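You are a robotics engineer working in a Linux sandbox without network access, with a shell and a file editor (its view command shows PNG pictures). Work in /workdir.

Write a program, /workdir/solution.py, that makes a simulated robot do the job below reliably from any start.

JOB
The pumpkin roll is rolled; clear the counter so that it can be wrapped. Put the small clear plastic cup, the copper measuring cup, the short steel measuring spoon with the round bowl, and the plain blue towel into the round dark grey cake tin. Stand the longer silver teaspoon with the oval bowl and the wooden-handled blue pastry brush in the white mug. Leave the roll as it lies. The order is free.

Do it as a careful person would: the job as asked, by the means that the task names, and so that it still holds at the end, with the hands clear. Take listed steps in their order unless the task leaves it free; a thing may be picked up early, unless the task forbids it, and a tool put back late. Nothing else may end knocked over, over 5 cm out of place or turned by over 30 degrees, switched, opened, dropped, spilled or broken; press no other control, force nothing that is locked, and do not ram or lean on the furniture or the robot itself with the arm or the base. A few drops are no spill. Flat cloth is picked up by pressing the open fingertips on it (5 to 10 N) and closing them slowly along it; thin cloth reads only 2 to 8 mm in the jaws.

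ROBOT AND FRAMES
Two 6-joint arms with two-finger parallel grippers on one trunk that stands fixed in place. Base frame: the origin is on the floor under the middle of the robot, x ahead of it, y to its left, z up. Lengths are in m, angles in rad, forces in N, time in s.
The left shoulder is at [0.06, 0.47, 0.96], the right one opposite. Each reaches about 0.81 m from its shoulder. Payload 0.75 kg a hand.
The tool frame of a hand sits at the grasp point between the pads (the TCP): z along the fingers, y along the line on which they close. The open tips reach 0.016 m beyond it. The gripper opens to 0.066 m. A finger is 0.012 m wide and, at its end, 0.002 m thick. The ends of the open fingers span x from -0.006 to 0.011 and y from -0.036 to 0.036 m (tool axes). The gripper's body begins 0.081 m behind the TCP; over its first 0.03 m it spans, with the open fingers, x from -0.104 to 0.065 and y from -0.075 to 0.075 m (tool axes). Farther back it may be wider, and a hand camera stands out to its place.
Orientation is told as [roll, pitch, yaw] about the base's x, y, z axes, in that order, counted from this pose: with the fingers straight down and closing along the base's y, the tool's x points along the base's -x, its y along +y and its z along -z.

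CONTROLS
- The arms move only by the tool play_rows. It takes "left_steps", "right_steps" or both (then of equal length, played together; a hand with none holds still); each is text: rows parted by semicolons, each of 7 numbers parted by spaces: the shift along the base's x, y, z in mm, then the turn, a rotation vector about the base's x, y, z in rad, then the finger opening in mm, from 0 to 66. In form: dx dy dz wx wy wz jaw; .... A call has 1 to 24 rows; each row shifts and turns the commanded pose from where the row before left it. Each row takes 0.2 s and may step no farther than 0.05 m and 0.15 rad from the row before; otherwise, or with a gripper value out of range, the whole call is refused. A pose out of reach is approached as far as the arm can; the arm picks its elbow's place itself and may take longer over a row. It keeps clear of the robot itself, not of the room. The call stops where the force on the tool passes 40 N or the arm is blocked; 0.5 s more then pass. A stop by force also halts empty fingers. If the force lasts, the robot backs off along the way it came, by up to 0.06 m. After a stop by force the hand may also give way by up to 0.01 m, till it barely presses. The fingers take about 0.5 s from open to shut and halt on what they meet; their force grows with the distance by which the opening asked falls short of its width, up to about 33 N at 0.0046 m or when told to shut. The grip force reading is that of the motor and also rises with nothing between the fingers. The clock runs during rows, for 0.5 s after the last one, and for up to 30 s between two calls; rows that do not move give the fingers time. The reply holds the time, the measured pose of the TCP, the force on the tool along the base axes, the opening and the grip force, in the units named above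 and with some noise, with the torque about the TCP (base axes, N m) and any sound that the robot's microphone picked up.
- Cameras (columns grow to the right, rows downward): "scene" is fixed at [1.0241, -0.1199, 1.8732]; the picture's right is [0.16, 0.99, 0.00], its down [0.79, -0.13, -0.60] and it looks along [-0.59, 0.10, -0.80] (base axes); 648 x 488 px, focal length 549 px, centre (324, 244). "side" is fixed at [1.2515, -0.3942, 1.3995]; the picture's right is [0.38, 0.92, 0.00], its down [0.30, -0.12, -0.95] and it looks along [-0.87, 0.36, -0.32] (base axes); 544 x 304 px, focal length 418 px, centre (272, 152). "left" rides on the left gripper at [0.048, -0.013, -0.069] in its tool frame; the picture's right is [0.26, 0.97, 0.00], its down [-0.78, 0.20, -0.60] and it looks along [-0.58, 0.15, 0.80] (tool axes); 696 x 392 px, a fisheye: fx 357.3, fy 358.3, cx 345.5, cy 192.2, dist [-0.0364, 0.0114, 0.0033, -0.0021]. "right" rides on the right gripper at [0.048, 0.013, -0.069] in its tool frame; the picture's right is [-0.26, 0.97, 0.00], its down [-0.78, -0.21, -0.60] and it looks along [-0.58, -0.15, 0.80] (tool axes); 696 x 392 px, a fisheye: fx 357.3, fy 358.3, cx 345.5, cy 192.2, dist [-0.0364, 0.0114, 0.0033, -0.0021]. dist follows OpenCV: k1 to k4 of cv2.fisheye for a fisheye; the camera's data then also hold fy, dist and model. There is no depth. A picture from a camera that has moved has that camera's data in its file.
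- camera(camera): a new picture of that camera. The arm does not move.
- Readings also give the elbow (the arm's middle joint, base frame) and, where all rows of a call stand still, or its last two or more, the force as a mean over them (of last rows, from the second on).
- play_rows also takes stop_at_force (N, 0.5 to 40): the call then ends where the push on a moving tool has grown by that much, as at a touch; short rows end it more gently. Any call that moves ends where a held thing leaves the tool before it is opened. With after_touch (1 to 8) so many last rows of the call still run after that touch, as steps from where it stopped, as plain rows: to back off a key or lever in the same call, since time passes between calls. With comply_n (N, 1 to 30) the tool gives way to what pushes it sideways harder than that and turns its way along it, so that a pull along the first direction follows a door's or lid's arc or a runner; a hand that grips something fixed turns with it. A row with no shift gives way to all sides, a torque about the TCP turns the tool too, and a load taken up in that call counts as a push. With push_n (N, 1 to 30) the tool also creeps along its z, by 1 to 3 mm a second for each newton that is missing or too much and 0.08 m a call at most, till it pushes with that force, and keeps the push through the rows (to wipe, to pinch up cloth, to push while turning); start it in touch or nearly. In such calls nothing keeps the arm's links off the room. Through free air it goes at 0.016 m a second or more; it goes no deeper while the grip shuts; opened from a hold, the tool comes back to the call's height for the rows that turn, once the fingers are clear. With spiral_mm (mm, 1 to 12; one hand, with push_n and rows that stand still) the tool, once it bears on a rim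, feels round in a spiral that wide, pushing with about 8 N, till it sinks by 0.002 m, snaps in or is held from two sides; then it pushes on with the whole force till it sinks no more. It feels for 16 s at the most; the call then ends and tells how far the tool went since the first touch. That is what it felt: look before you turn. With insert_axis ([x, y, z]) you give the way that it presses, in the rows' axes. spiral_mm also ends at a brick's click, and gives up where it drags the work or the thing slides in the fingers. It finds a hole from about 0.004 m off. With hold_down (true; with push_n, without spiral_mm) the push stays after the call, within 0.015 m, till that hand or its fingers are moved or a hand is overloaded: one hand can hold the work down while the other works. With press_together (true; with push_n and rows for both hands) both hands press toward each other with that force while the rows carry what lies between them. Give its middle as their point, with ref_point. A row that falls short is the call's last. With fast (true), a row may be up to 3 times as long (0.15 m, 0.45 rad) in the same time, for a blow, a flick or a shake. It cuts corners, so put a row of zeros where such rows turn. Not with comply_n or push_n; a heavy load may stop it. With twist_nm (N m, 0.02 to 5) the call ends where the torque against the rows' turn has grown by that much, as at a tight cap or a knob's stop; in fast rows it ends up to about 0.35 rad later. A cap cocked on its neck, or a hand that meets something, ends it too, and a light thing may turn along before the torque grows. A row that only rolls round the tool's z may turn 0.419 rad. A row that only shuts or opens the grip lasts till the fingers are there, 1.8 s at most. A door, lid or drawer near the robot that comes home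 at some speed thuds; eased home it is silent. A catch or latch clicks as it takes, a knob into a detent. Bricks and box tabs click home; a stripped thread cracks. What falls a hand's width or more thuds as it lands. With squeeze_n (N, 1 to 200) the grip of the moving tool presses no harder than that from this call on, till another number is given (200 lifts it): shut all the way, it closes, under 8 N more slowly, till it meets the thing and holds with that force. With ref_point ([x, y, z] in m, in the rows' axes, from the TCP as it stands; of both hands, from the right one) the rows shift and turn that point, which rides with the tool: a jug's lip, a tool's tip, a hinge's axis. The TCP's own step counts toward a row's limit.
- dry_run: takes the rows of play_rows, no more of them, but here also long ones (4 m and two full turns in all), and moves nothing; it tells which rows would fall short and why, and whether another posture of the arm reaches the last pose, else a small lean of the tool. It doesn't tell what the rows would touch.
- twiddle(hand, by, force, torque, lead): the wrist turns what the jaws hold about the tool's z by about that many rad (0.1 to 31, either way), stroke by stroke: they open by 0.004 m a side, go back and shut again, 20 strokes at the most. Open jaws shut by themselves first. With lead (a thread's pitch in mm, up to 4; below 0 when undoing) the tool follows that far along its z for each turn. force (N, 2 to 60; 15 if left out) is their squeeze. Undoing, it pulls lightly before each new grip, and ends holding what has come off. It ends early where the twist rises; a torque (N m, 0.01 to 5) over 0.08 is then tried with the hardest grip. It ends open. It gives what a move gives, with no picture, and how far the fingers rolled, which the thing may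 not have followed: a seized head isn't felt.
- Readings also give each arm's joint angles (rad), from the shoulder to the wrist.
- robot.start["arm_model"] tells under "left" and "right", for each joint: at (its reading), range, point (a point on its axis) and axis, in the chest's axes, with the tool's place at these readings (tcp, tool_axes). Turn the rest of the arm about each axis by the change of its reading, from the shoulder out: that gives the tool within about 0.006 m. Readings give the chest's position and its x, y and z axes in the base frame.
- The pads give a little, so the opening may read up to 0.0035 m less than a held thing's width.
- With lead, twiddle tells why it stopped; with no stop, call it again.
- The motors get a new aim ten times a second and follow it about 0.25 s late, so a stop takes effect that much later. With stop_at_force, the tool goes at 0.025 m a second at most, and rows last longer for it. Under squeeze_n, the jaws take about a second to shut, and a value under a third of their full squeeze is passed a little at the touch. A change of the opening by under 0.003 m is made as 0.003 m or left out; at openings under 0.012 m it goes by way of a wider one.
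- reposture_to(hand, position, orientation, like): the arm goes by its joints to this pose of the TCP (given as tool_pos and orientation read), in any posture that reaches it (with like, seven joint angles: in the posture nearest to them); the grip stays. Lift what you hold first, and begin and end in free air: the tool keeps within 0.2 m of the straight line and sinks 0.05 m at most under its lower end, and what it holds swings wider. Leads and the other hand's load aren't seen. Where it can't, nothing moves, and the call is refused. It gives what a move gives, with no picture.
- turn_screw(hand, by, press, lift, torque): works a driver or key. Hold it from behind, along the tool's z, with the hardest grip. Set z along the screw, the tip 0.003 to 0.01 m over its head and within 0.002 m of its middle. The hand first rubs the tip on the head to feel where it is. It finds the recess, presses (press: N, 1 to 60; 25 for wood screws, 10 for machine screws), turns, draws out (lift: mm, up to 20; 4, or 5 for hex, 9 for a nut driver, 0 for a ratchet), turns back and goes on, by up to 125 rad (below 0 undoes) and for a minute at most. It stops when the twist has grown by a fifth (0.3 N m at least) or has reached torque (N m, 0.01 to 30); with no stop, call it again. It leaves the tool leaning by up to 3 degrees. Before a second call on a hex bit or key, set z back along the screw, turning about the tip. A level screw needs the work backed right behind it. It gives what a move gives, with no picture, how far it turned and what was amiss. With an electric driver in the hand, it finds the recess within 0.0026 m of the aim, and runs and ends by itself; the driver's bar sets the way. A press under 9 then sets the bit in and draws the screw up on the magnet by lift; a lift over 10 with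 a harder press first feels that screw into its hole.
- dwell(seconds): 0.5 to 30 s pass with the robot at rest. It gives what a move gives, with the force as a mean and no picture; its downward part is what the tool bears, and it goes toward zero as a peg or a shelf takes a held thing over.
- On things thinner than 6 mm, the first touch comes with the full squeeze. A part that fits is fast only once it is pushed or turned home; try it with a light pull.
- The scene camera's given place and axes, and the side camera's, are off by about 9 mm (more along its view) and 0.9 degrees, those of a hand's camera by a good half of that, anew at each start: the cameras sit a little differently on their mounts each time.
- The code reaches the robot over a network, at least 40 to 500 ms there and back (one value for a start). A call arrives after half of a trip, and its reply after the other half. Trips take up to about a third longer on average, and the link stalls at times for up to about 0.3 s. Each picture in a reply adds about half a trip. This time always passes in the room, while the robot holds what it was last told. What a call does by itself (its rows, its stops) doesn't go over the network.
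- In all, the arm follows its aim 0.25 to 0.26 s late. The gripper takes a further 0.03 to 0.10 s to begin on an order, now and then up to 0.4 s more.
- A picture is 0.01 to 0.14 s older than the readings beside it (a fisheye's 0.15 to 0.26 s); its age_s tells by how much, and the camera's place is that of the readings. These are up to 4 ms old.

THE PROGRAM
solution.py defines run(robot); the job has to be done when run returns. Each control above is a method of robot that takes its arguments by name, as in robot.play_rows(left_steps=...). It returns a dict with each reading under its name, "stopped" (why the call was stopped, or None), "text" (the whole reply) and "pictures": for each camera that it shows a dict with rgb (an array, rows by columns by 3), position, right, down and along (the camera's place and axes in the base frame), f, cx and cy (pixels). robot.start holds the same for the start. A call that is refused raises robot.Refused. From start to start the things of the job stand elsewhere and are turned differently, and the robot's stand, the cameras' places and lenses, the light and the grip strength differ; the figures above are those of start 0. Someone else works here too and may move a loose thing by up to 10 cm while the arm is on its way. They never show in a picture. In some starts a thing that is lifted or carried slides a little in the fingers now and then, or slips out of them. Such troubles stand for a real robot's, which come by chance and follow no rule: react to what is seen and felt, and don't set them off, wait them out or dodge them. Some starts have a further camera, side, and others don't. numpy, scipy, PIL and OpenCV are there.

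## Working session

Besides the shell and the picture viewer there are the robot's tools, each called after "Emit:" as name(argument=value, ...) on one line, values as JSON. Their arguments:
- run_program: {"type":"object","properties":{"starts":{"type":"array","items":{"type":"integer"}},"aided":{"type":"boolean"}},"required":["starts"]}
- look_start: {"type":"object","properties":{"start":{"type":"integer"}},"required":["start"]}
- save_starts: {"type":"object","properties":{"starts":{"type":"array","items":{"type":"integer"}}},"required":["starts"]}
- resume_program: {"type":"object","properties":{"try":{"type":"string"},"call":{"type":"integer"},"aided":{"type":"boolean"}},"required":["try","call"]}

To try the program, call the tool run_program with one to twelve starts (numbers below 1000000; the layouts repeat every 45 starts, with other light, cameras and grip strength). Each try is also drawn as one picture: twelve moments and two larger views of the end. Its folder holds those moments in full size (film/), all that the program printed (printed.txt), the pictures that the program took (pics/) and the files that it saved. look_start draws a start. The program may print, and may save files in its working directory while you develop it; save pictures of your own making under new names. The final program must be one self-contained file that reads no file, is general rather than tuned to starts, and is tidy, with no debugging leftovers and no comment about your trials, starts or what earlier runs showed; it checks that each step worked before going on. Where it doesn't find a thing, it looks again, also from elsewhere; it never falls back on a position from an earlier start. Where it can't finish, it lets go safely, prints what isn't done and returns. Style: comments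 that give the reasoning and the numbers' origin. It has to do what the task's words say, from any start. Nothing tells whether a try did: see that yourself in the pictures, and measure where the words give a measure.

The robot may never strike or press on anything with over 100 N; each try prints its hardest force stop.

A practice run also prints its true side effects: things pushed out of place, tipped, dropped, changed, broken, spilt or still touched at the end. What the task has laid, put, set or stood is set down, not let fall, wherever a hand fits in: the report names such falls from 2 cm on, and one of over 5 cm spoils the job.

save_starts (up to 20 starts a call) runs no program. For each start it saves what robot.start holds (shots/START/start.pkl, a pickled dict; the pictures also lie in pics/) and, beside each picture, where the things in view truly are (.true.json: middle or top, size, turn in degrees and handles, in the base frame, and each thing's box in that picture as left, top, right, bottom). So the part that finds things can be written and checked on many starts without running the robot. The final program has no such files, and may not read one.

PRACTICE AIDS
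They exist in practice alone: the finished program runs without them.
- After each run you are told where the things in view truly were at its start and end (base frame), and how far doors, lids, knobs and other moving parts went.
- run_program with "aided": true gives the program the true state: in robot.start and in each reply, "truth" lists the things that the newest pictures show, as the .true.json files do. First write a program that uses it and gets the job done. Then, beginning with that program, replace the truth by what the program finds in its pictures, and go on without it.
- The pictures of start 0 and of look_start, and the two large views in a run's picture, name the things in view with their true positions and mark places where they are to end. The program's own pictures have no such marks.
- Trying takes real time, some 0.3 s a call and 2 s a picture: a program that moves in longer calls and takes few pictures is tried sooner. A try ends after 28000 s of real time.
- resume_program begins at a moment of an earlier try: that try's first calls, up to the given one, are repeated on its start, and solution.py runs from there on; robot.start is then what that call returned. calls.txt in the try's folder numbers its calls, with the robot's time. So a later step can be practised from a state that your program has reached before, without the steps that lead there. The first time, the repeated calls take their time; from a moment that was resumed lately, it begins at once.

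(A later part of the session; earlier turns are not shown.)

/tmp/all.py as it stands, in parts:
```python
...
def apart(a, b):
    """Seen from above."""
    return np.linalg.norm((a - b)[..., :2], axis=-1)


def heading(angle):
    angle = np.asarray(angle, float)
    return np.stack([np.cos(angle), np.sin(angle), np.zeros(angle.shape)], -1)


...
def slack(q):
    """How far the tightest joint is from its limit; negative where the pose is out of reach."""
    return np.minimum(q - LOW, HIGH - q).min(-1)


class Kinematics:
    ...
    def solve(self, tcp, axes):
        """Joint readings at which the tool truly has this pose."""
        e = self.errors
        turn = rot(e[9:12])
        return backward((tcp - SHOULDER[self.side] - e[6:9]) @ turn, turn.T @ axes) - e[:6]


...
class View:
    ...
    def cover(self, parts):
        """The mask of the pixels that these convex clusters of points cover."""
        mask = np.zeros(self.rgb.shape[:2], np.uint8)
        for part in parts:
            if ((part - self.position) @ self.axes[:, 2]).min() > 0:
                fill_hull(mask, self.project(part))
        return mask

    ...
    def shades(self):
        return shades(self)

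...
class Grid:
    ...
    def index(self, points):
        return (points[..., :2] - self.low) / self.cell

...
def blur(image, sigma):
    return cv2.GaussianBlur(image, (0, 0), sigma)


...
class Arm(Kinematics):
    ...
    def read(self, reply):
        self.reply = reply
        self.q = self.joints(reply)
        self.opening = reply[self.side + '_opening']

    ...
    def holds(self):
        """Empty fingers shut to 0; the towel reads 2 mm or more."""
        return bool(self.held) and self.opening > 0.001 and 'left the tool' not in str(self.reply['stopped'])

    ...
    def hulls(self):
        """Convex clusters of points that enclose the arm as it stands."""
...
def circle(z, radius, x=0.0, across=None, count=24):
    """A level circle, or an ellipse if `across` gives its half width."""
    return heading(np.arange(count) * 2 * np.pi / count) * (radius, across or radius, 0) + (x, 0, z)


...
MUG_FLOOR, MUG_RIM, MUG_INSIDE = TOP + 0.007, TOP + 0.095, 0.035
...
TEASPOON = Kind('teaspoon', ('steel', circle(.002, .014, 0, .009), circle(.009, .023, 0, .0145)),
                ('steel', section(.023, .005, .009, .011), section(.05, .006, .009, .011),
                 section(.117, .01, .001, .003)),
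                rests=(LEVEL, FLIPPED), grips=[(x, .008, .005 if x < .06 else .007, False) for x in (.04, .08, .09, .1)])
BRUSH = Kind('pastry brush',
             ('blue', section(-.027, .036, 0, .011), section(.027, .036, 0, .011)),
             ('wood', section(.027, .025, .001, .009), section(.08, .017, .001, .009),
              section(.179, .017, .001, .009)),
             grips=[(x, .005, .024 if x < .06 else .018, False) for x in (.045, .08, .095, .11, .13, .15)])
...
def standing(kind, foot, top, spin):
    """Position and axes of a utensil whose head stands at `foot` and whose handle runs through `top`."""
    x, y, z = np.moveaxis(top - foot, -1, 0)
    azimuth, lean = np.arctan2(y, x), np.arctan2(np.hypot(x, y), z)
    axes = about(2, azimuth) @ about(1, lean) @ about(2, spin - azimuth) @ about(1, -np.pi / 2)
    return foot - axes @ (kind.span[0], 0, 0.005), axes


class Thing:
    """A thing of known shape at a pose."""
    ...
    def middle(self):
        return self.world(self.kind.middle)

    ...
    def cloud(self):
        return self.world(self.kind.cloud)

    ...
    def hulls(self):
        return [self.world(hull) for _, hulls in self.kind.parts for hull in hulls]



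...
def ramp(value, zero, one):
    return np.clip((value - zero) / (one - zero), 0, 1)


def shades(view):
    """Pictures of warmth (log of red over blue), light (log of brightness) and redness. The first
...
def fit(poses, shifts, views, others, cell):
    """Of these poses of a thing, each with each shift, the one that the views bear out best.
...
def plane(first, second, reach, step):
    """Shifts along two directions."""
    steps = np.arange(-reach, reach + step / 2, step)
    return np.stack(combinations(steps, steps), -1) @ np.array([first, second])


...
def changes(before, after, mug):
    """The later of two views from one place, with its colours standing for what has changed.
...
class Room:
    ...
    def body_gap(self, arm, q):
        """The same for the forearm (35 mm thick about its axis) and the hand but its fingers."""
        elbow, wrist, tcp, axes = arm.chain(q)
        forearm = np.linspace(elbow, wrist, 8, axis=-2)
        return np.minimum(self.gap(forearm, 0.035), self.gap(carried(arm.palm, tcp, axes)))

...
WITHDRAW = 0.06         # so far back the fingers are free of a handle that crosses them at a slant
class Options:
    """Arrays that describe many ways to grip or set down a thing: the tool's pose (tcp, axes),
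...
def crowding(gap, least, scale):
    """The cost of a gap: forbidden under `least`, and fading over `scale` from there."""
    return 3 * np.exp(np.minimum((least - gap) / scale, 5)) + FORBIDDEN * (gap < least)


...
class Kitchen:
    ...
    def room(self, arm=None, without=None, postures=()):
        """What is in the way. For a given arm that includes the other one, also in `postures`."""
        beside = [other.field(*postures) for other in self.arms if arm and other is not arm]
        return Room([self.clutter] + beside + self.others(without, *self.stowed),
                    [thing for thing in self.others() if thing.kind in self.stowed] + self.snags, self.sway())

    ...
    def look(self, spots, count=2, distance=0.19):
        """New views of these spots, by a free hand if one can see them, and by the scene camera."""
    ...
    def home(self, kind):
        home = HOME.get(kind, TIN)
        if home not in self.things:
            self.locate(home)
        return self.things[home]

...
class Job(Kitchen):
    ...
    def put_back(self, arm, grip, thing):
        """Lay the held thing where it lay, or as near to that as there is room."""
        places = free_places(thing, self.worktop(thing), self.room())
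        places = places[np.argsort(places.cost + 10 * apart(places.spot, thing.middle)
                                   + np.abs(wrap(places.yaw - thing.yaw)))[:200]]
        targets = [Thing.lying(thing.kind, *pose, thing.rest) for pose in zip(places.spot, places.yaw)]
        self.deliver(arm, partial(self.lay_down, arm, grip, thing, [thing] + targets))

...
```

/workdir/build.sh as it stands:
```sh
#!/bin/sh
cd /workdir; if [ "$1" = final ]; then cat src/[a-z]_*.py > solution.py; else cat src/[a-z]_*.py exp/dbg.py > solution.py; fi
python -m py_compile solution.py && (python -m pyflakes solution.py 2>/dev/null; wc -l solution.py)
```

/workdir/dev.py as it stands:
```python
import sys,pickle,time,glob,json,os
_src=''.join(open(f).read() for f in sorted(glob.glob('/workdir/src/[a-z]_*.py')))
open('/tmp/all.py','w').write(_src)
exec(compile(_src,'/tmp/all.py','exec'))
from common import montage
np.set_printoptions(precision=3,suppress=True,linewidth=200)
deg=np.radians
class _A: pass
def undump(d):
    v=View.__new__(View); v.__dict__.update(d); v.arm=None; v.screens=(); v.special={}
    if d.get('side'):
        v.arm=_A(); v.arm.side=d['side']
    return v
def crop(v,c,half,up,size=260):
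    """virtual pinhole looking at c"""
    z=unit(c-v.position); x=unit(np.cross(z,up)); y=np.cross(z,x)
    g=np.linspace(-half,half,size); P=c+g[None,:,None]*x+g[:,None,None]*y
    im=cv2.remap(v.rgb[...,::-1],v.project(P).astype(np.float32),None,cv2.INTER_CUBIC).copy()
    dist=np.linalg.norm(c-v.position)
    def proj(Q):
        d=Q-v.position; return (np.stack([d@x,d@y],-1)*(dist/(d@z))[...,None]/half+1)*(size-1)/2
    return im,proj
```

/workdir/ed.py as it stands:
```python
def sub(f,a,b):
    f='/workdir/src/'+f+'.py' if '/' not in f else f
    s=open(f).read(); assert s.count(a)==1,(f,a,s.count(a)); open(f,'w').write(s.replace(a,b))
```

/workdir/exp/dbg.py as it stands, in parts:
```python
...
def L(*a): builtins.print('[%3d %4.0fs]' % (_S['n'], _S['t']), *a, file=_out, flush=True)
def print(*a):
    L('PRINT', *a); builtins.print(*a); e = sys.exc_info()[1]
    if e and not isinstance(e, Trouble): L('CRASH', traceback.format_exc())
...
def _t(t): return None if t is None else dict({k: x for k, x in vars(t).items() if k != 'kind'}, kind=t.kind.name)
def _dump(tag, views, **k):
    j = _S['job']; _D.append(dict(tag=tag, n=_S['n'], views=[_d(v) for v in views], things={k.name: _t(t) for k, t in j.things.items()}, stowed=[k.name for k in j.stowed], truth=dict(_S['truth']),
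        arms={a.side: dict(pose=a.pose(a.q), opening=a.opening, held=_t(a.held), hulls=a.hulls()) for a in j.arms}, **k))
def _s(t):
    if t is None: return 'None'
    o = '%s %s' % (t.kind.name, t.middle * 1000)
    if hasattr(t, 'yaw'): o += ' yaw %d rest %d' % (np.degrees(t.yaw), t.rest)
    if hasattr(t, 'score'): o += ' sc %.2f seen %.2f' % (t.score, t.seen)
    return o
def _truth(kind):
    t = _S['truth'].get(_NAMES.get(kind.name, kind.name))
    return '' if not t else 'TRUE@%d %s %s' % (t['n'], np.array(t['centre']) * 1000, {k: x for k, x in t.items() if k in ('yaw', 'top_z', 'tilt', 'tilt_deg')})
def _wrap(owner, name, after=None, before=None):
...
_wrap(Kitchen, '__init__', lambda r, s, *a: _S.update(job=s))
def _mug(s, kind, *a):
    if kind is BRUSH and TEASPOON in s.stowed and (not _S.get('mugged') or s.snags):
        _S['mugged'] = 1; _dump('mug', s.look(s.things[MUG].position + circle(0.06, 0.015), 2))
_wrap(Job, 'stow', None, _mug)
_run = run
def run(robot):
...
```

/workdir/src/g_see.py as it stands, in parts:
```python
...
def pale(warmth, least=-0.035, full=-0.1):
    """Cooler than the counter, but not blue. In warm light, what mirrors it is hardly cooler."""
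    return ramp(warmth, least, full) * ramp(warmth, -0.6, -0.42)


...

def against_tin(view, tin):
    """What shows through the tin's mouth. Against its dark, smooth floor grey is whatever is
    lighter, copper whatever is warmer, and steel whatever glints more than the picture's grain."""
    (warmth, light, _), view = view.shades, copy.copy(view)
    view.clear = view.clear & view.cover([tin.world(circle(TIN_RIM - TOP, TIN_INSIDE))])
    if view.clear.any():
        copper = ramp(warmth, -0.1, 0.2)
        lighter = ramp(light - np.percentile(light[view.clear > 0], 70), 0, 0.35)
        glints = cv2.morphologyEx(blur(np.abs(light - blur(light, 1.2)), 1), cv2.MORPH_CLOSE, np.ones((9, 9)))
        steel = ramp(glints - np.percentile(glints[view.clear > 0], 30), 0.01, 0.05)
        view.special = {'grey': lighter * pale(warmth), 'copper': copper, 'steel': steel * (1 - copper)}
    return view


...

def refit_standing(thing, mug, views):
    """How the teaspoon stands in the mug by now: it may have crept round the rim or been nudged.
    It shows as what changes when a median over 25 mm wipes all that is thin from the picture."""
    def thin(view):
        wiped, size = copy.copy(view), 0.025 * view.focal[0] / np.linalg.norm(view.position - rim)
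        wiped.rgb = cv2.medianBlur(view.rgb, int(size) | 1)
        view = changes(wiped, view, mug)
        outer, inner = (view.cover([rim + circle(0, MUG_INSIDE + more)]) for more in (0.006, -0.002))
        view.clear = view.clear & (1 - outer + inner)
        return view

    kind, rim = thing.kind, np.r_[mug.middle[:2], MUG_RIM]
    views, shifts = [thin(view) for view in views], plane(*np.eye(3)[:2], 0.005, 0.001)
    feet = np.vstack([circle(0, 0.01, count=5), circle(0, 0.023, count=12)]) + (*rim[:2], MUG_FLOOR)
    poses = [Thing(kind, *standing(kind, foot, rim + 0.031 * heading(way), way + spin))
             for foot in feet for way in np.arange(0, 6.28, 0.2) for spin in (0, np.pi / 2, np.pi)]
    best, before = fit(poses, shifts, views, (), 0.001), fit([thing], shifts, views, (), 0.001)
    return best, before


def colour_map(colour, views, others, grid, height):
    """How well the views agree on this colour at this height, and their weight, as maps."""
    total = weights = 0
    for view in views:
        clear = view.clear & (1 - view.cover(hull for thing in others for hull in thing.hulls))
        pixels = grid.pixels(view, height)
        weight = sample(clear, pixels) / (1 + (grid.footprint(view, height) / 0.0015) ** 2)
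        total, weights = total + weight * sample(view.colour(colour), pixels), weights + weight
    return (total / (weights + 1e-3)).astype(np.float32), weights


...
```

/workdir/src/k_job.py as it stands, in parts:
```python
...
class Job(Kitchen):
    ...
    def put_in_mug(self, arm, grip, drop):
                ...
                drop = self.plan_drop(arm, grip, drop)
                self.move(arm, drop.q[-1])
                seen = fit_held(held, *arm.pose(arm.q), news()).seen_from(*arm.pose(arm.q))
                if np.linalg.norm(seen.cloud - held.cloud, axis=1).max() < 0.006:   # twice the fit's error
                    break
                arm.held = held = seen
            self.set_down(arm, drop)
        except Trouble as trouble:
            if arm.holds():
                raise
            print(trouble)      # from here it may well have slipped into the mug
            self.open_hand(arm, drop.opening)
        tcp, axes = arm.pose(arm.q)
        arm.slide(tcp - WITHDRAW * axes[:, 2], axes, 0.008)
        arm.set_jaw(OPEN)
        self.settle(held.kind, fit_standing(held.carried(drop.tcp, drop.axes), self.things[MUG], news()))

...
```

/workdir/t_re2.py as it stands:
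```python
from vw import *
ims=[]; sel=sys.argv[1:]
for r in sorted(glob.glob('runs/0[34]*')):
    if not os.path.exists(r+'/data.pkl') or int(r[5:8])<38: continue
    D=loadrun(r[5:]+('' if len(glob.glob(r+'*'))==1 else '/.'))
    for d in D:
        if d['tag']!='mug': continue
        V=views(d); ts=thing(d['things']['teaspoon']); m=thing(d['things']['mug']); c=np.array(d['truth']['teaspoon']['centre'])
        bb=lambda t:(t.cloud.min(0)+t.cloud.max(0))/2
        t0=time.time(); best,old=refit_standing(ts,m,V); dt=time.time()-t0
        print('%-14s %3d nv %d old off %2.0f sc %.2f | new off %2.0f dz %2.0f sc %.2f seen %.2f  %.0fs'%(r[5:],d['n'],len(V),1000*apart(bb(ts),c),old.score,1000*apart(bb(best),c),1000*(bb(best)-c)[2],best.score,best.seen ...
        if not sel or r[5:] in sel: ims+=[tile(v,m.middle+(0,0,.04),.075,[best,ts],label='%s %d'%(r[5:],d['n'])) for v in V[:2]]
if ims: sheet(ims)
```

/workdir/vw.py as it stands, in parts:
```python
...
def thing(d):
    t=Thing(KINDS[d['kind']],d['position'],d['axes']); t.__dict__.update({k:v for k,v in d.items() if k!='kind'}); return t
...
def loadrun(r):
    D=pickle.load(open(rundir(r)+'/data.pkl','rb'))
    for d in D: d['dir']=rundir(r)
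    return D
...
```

View /workdir/runs/038_start107/film.png

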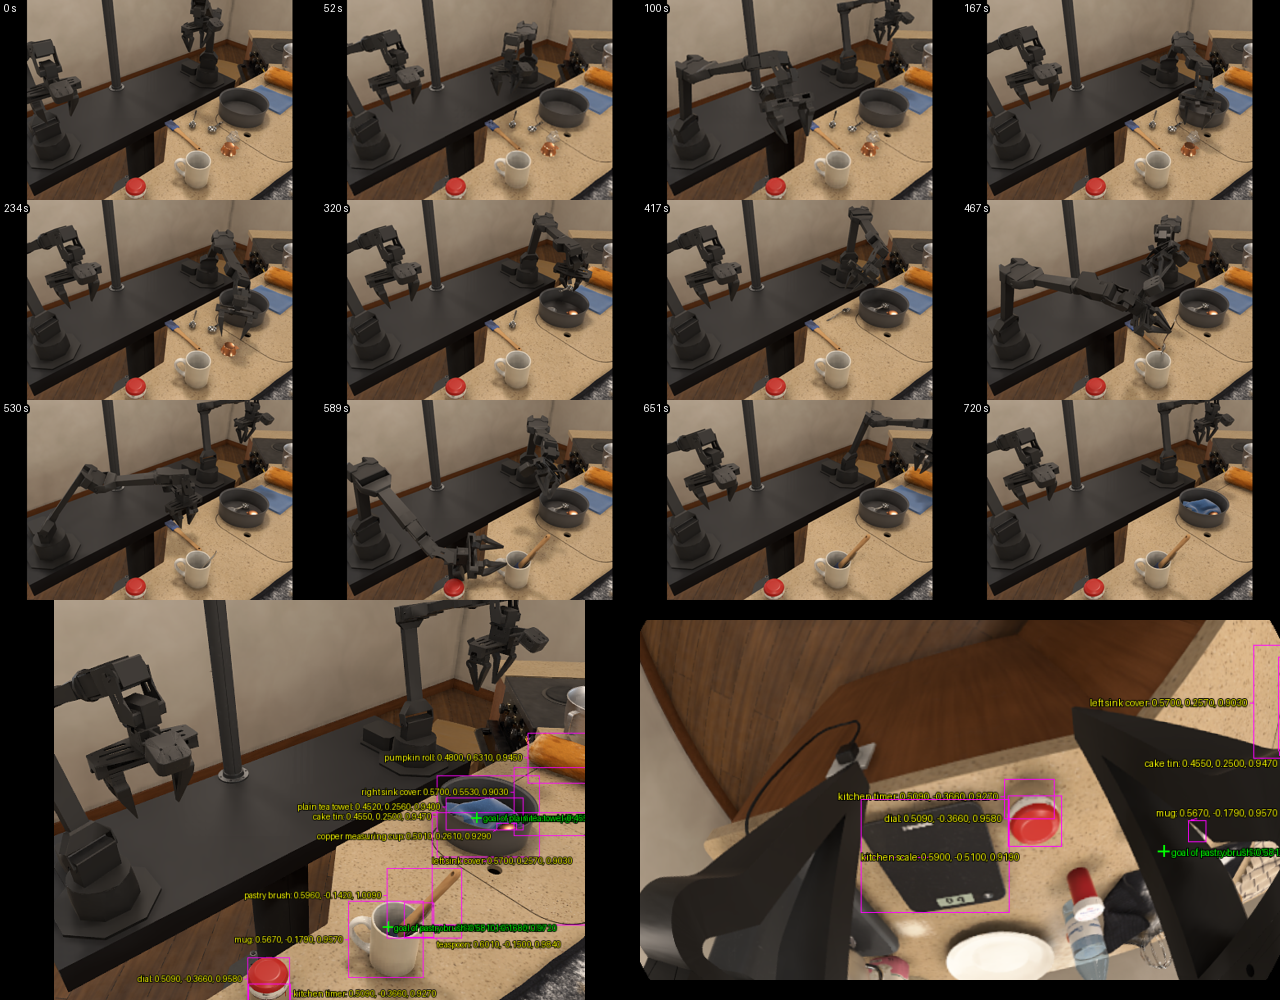

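```bash
cd /workdir && python - <<'EOF'
from ed import sub
sub('i_plan', '''    options.cost += crowding(room.body_gap(arm, options.q[:, 0]), 0.004, 0.008)
''', '''    options.cost += crowding(room.body_gap(arm, options.q[:, 0]), 0.004, 0.008)
    if hasattr(options, 'withdrawn'):       # the joint angles to which the empty hand goes on
        options.cost += crowding(room.body_gap(arm, options.withdrawn), 0.004, 0.008)
''')
sub('i_plan', '''    withdrawn = np.array([tcp, tcp + back]) - WITHDRAW * axes[..., 2]
    cost += crowding(slack(arm.solve(withdrawn, axes)).min(0), 0, 0.02)
    return Options(tcp=tcp, axes=axes, back=back, opening=np.full(count, grip.width + 0.024), cost=cost)
''', '''    withdrawn = arm.solve(np.array([tcp, tcp + back]) - WITHDRAW * axes[..., 2], axes)
    return Options(tcp=tcp, axes=axes, back=back, opening=np.full(count, grip.width + 0.024),
                   withdrawn=withdrawn[0], cost=cost + crowding(slack(withdrawn).min(0), 0, 0.02))
''')
sub('i_plan', '''    # A neck under 6 mm is struck with the full squeeze, and may spin away.
    cost += 10 * np.abs(tipped) + 8 * (width < 0.006)
''', '''    # Tipped fingers may roll a flat handle on edge. A neck under 6 mm is struck with the full
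    # squeeze, and may spin away.
    cost += 30 * np.abs(tipped) + 8 * (width < 0.006)
''')
EOF
cat > t_re3.py <<'EOF'
from vw import *
def variant(mode,sc=0.025):
  def f(thing,mug,views):
    def thin(view):
        wiped, size = copy.copy(view), sc * view.focal[0] / np.linalg.norm(view.position - rim)
        wiped.rgb = cv2.medianBlur(view.rgb, int(size) | 1)
        view = changes(wiped, view, mug)
        light=view.shades[1]
        g = cv2.morphologyEx(blur(np.abs(light - blur(light, 1.2)), 1), cv2.MORPH_CLOSE, np.ones((5, 5)))
        g=ramp(g-np.median(g),.01,.05)
        if mode==1: view.special['steel']=g
        if mode==2: view.special['steel']=(g+view.special['steel'])/2
        outer, inner = (view.cover([rim + circle(0, MUG_INSIDE + more)]) for more in (0.006, -0.002))
        view.clear = view.clear & (1 - outer + inner)
        return view
    kind, rim = thing.kind, np.r_[mug.middle[:2], MUG_RIM]
    views, shifts = [thin(view) for view in views], plane(*np.eye(3)[:2], 0.005, 0.001)
    feet = np.vstack([circle(0, 0.01, count=5), circle(0, 0.023, count=12)]) + (*rim[:2], MUG_FLOOR)
    poses = [Thing(kind, *standing(kind, foot, rim + 0.031 * heading(way), way + spin))
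             for foot in feet for way in np.arange(0, 6.28, 0.2) for spin in (0, np.pi / 2, np.pi)]
    return fit(poses, shifts, views, (), 0.001),views
  return f
ims=[]
for r in sorted(glob.glob('runs/0[34]*')):
    if not os.path.exists(r+'/data.pkl') or int(r[5:8])<38: continue
    D=loadrun(r[5:]+('' if len(glob.glob(r+'*'))==1 else '/.'))
    for d in D:
        if d['tag']!='mug': continue
        V=views(d); ts=thing(d['things']['teaspoon']); m=thing(d['things']['mug']); c=np.array(d['truth']['teaspoon']['centre'])
        bb=lambda t:(t.cloud.min(0)+t.cloud.max(0))/2
        o=r[5:]
        for mode,sc in (0,.025),(0,.04),(1,.025),(2,.025),(2,.04):
            b,W=variant(mode,sc)(ts,m,V); o+=' | off %2.0f dz %2.0f foot %2.0f sc %.2f'%(1000*apart(bb(b),c),1000*(bb(b)-c)[2],1000*apart(b.foot,ts.foot),b.score)
        print(o,flush=True)
EOF
python t_re3.py
```

```text
038_start100 | off  1 dz -1 foot  3 sc 0.26 | off 47 dz  1 foot 27 sc 0.23 | off  8 dz  0 foot 16 sc 0.26 | off  1 dz -1 foot  4 sc 0.24 | off  8 dz  0 foot 16 sc 0.23
038_start107 | off  6 dz -1 foot 20 sc 0.33 | off  6 dz -1 foot 20 sc 0.33 | off  7 dz -3 foot 23 sc 0.22 | off  7 dz -3 foot 23 sc 0.24 | off  6 dz -1 foot 20 sc 0.23
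038_start110 | off  5 dz -1 foot 25 sc 0.27 | off 16 dz  1 foot 11 sc 0.25 | off 11 dz  1 foot 19 sc 0.19 | off  6 dz -1 foot 25 sc 0.19 | off  6 dz -1 foot 25 sc 0.17
038_start112 | off  9 dz -3 foot 25 sc 0.19 | off 46 dz  3 foot 39 sc 0.39 | off  8 dz  2 foot 11 sc 0.15 | off 40 dz  4 foot 34 sc 0.08 | off 46 dz  3 foot 39 sc 0.22
038_start113 | off  3 dz  3 foot  9 sc 0.26 | off  6 dz  3 foot 14 sc 0.26 | off  7 dz  1 foot 14 sc 0.19 | off  4 dz  3 foot  9 sc 0.20 | off  4 dz  3 foot  9 sc 0.21
038_start114 | off 14 dz -6 foot 29 sc 0.28 | off 10 dz -1 foot 22 sc 0.23 | off  7 dz -1 foot 13 sc 0.20 | off  7 dz -1 foot 13 sc 0.22 | off  7 dz -1 foot 13 sc 0.21
```

```bash
cd /workdir && python - <<'EOF'
from ed import sub
import re
s=open('src/g_see.py').read()
a=s.index('def refit_standing'); b=s.index('def colour_map')
s=s[:a]+'''def refit_standing(kind, mug, views):
    """How a spoon stands in the mug, from close views into it and whatever way it may have been
    pushed. The mug's rim looks as rough as steel, so it is left out, and so is its outside."""
    rim, views = np.r_[mug.middle[:2], MUG_RIM], [copy.copy(view) for view in views]
    for view in views:
        view.special = {'steel': glints(view)}
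        outside = view.cover([rim + circle(0, MUG_INSIDE + 0.006), mug.hulls[0]])
        view.clear = view.clear & (1 - outside + view.cover([rim + circle(0, MUG_INSIDE - 0.002)]))
    feet = np.vstack([circle(0, 0.01, count=5), circle(0, 0.023, count=12)]) + (*rim[:2], MUG_FLOOR)
    poses = [Thing(kind, *standing(kind, foot, rim + 0.031 * heading(way), way + spin))
             for foot in feet for way in np.arange(0, 2 * np.pi, 0.2) for spin in (0, np.pi / 2, np.pi)]
    return fit(poses, plane(*np.eye(3)[:2], 0.005, 0.001), views, (), 0.001)


'''+s[b:]
open('src/g_see.py','w').write(s)
sub('g_see', '''def against_tin(view, tin):
    """What shows through the tin's mouth. Against its dark, smooth floor grey is whatever is
    lighter, copper whatever is warmer, and steel whatever glints more than the picture's grain."""
''', '''def glints(view):
    """A picture of what is rougher than the grain of the view's clear part, as polished steel is."""
    light = view.shades[1]
    rough = cv2.morphologyEx(blur(np.abs(light - blur(light, 1.2)), 1), cv2.MORPH_CLOSE, np.ones((9, 9)))
    return ramp(rough - np.percentile(rough[view.clear > 0], 30), 0.01, 0.05)


def against_tin(view, tin):
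    """What shows through the tin's mouth. Against its dark, smooth floor grey is whatever is
    lighter, copper whatever is warmer, and steel whatever glints."""
''')
sub('g_see', '''        glints = cv2.morphologyEx(blur(np.abs(light - blur(light, 1.2)), 1), cv2.MORPH_CLOSE, np.ones((9, 9)))
        steel = ramp(glints - np.percentile(glints[view.clear > 0], 30), 0.01, 0.05)
        view.special = {'grey': lighter * pale(warmth), 'copper': copper, 'steel': steel * (1 - copper)}
''', '''        view.special = {'grey': lighter * pale(warmth), 'copper': copper, 'steel': glints(view) * (1 - copper)}
''')
s=open('t_re2.py').read()
s=s.replace("best,old=refit_standing(ts,m,V)","best=old=refit_standing(TEASPOON,m,V)")
open('t_re2.py','w').write(s)
EOF
python t_re2.py
```

```text
038_start100   223 nv 3 old off  4 sc 0.28 | new off  4 dz -1 sc 0.28 seen 1.24  3s
038_start107   219 nv 3 old off 13 sc 0.27 | new off  7 dz -3 sc 0.27 seen 1.76  3s
038_start110   240 nv 3 old off 13 sc 0.23 | new off 11 dz  1 sc 0.23 seen 1.43  3s
038_start112   214 nv 3 old off  5 sc 0.17 | new off  8 dz  2 sc 0.17 seen 1.38  3s
038_start113   211 nv 3 old off  5 sc 0.23 | new off  8 dz  1 sc 0.23 seen 1.45  3s
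038_start114   197 nv 3 old off  8 sc 0.22 | new off  7 dz -1 sc 0.22 seen 1.16  3s
```

View /tmp/m.png

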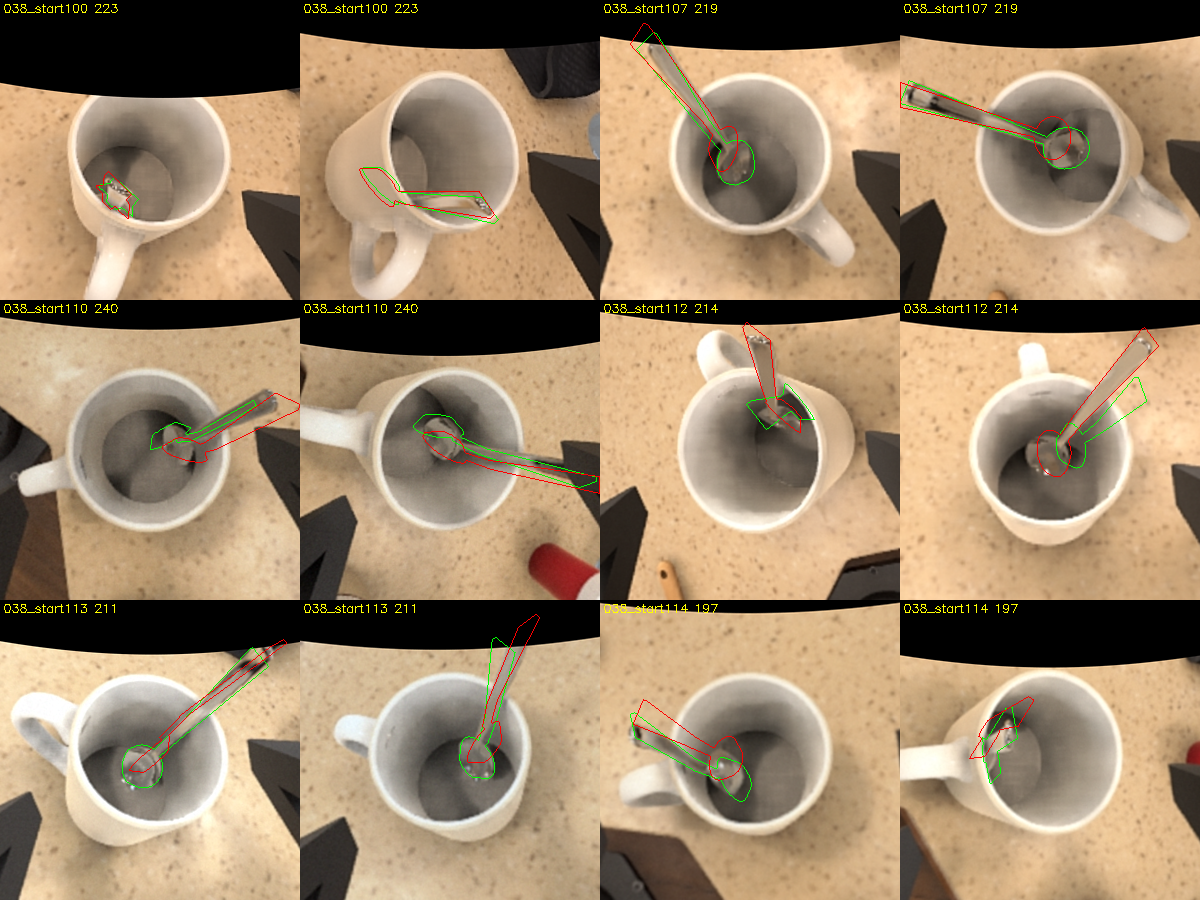

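```bash
cd /workdir && python - <<'EOF'
from ed import sub
sub('k_job', '''            if arm.holds():
                self.put_back(arm, grip, thing)
            raise

    def easiest''', '''            if arm.holds():
                self.put_back(arm, grip, thing)
                if kind is BRUSH and TEASPOON in self.stowed:       # that may not stand as was thought
                    mug = self.home(BRUSH)
                    self.things[TEASPOON] = refit_standing(TEASPOON, mug, self.look(mug.position + circle(0.06, 0.015)))
            raise

    def easiest''')
s=open('exp/dbg.py').read()
a=s.index('def _mug('); b=s.index('_run = run')
s=s[:a]+"_wrap(None, 'refit_standing', lambda r, k, mug, v: (L('  refit standing', _s(r), r.cloud.mean(0) * 1000, _truth(k)), _dump('mug', v, fit=_t(r))))\n"+s[b:]
open('exp/dbg.py','w').write(s)
EOF
./build.sh
```

```text
2390 solution.py
```

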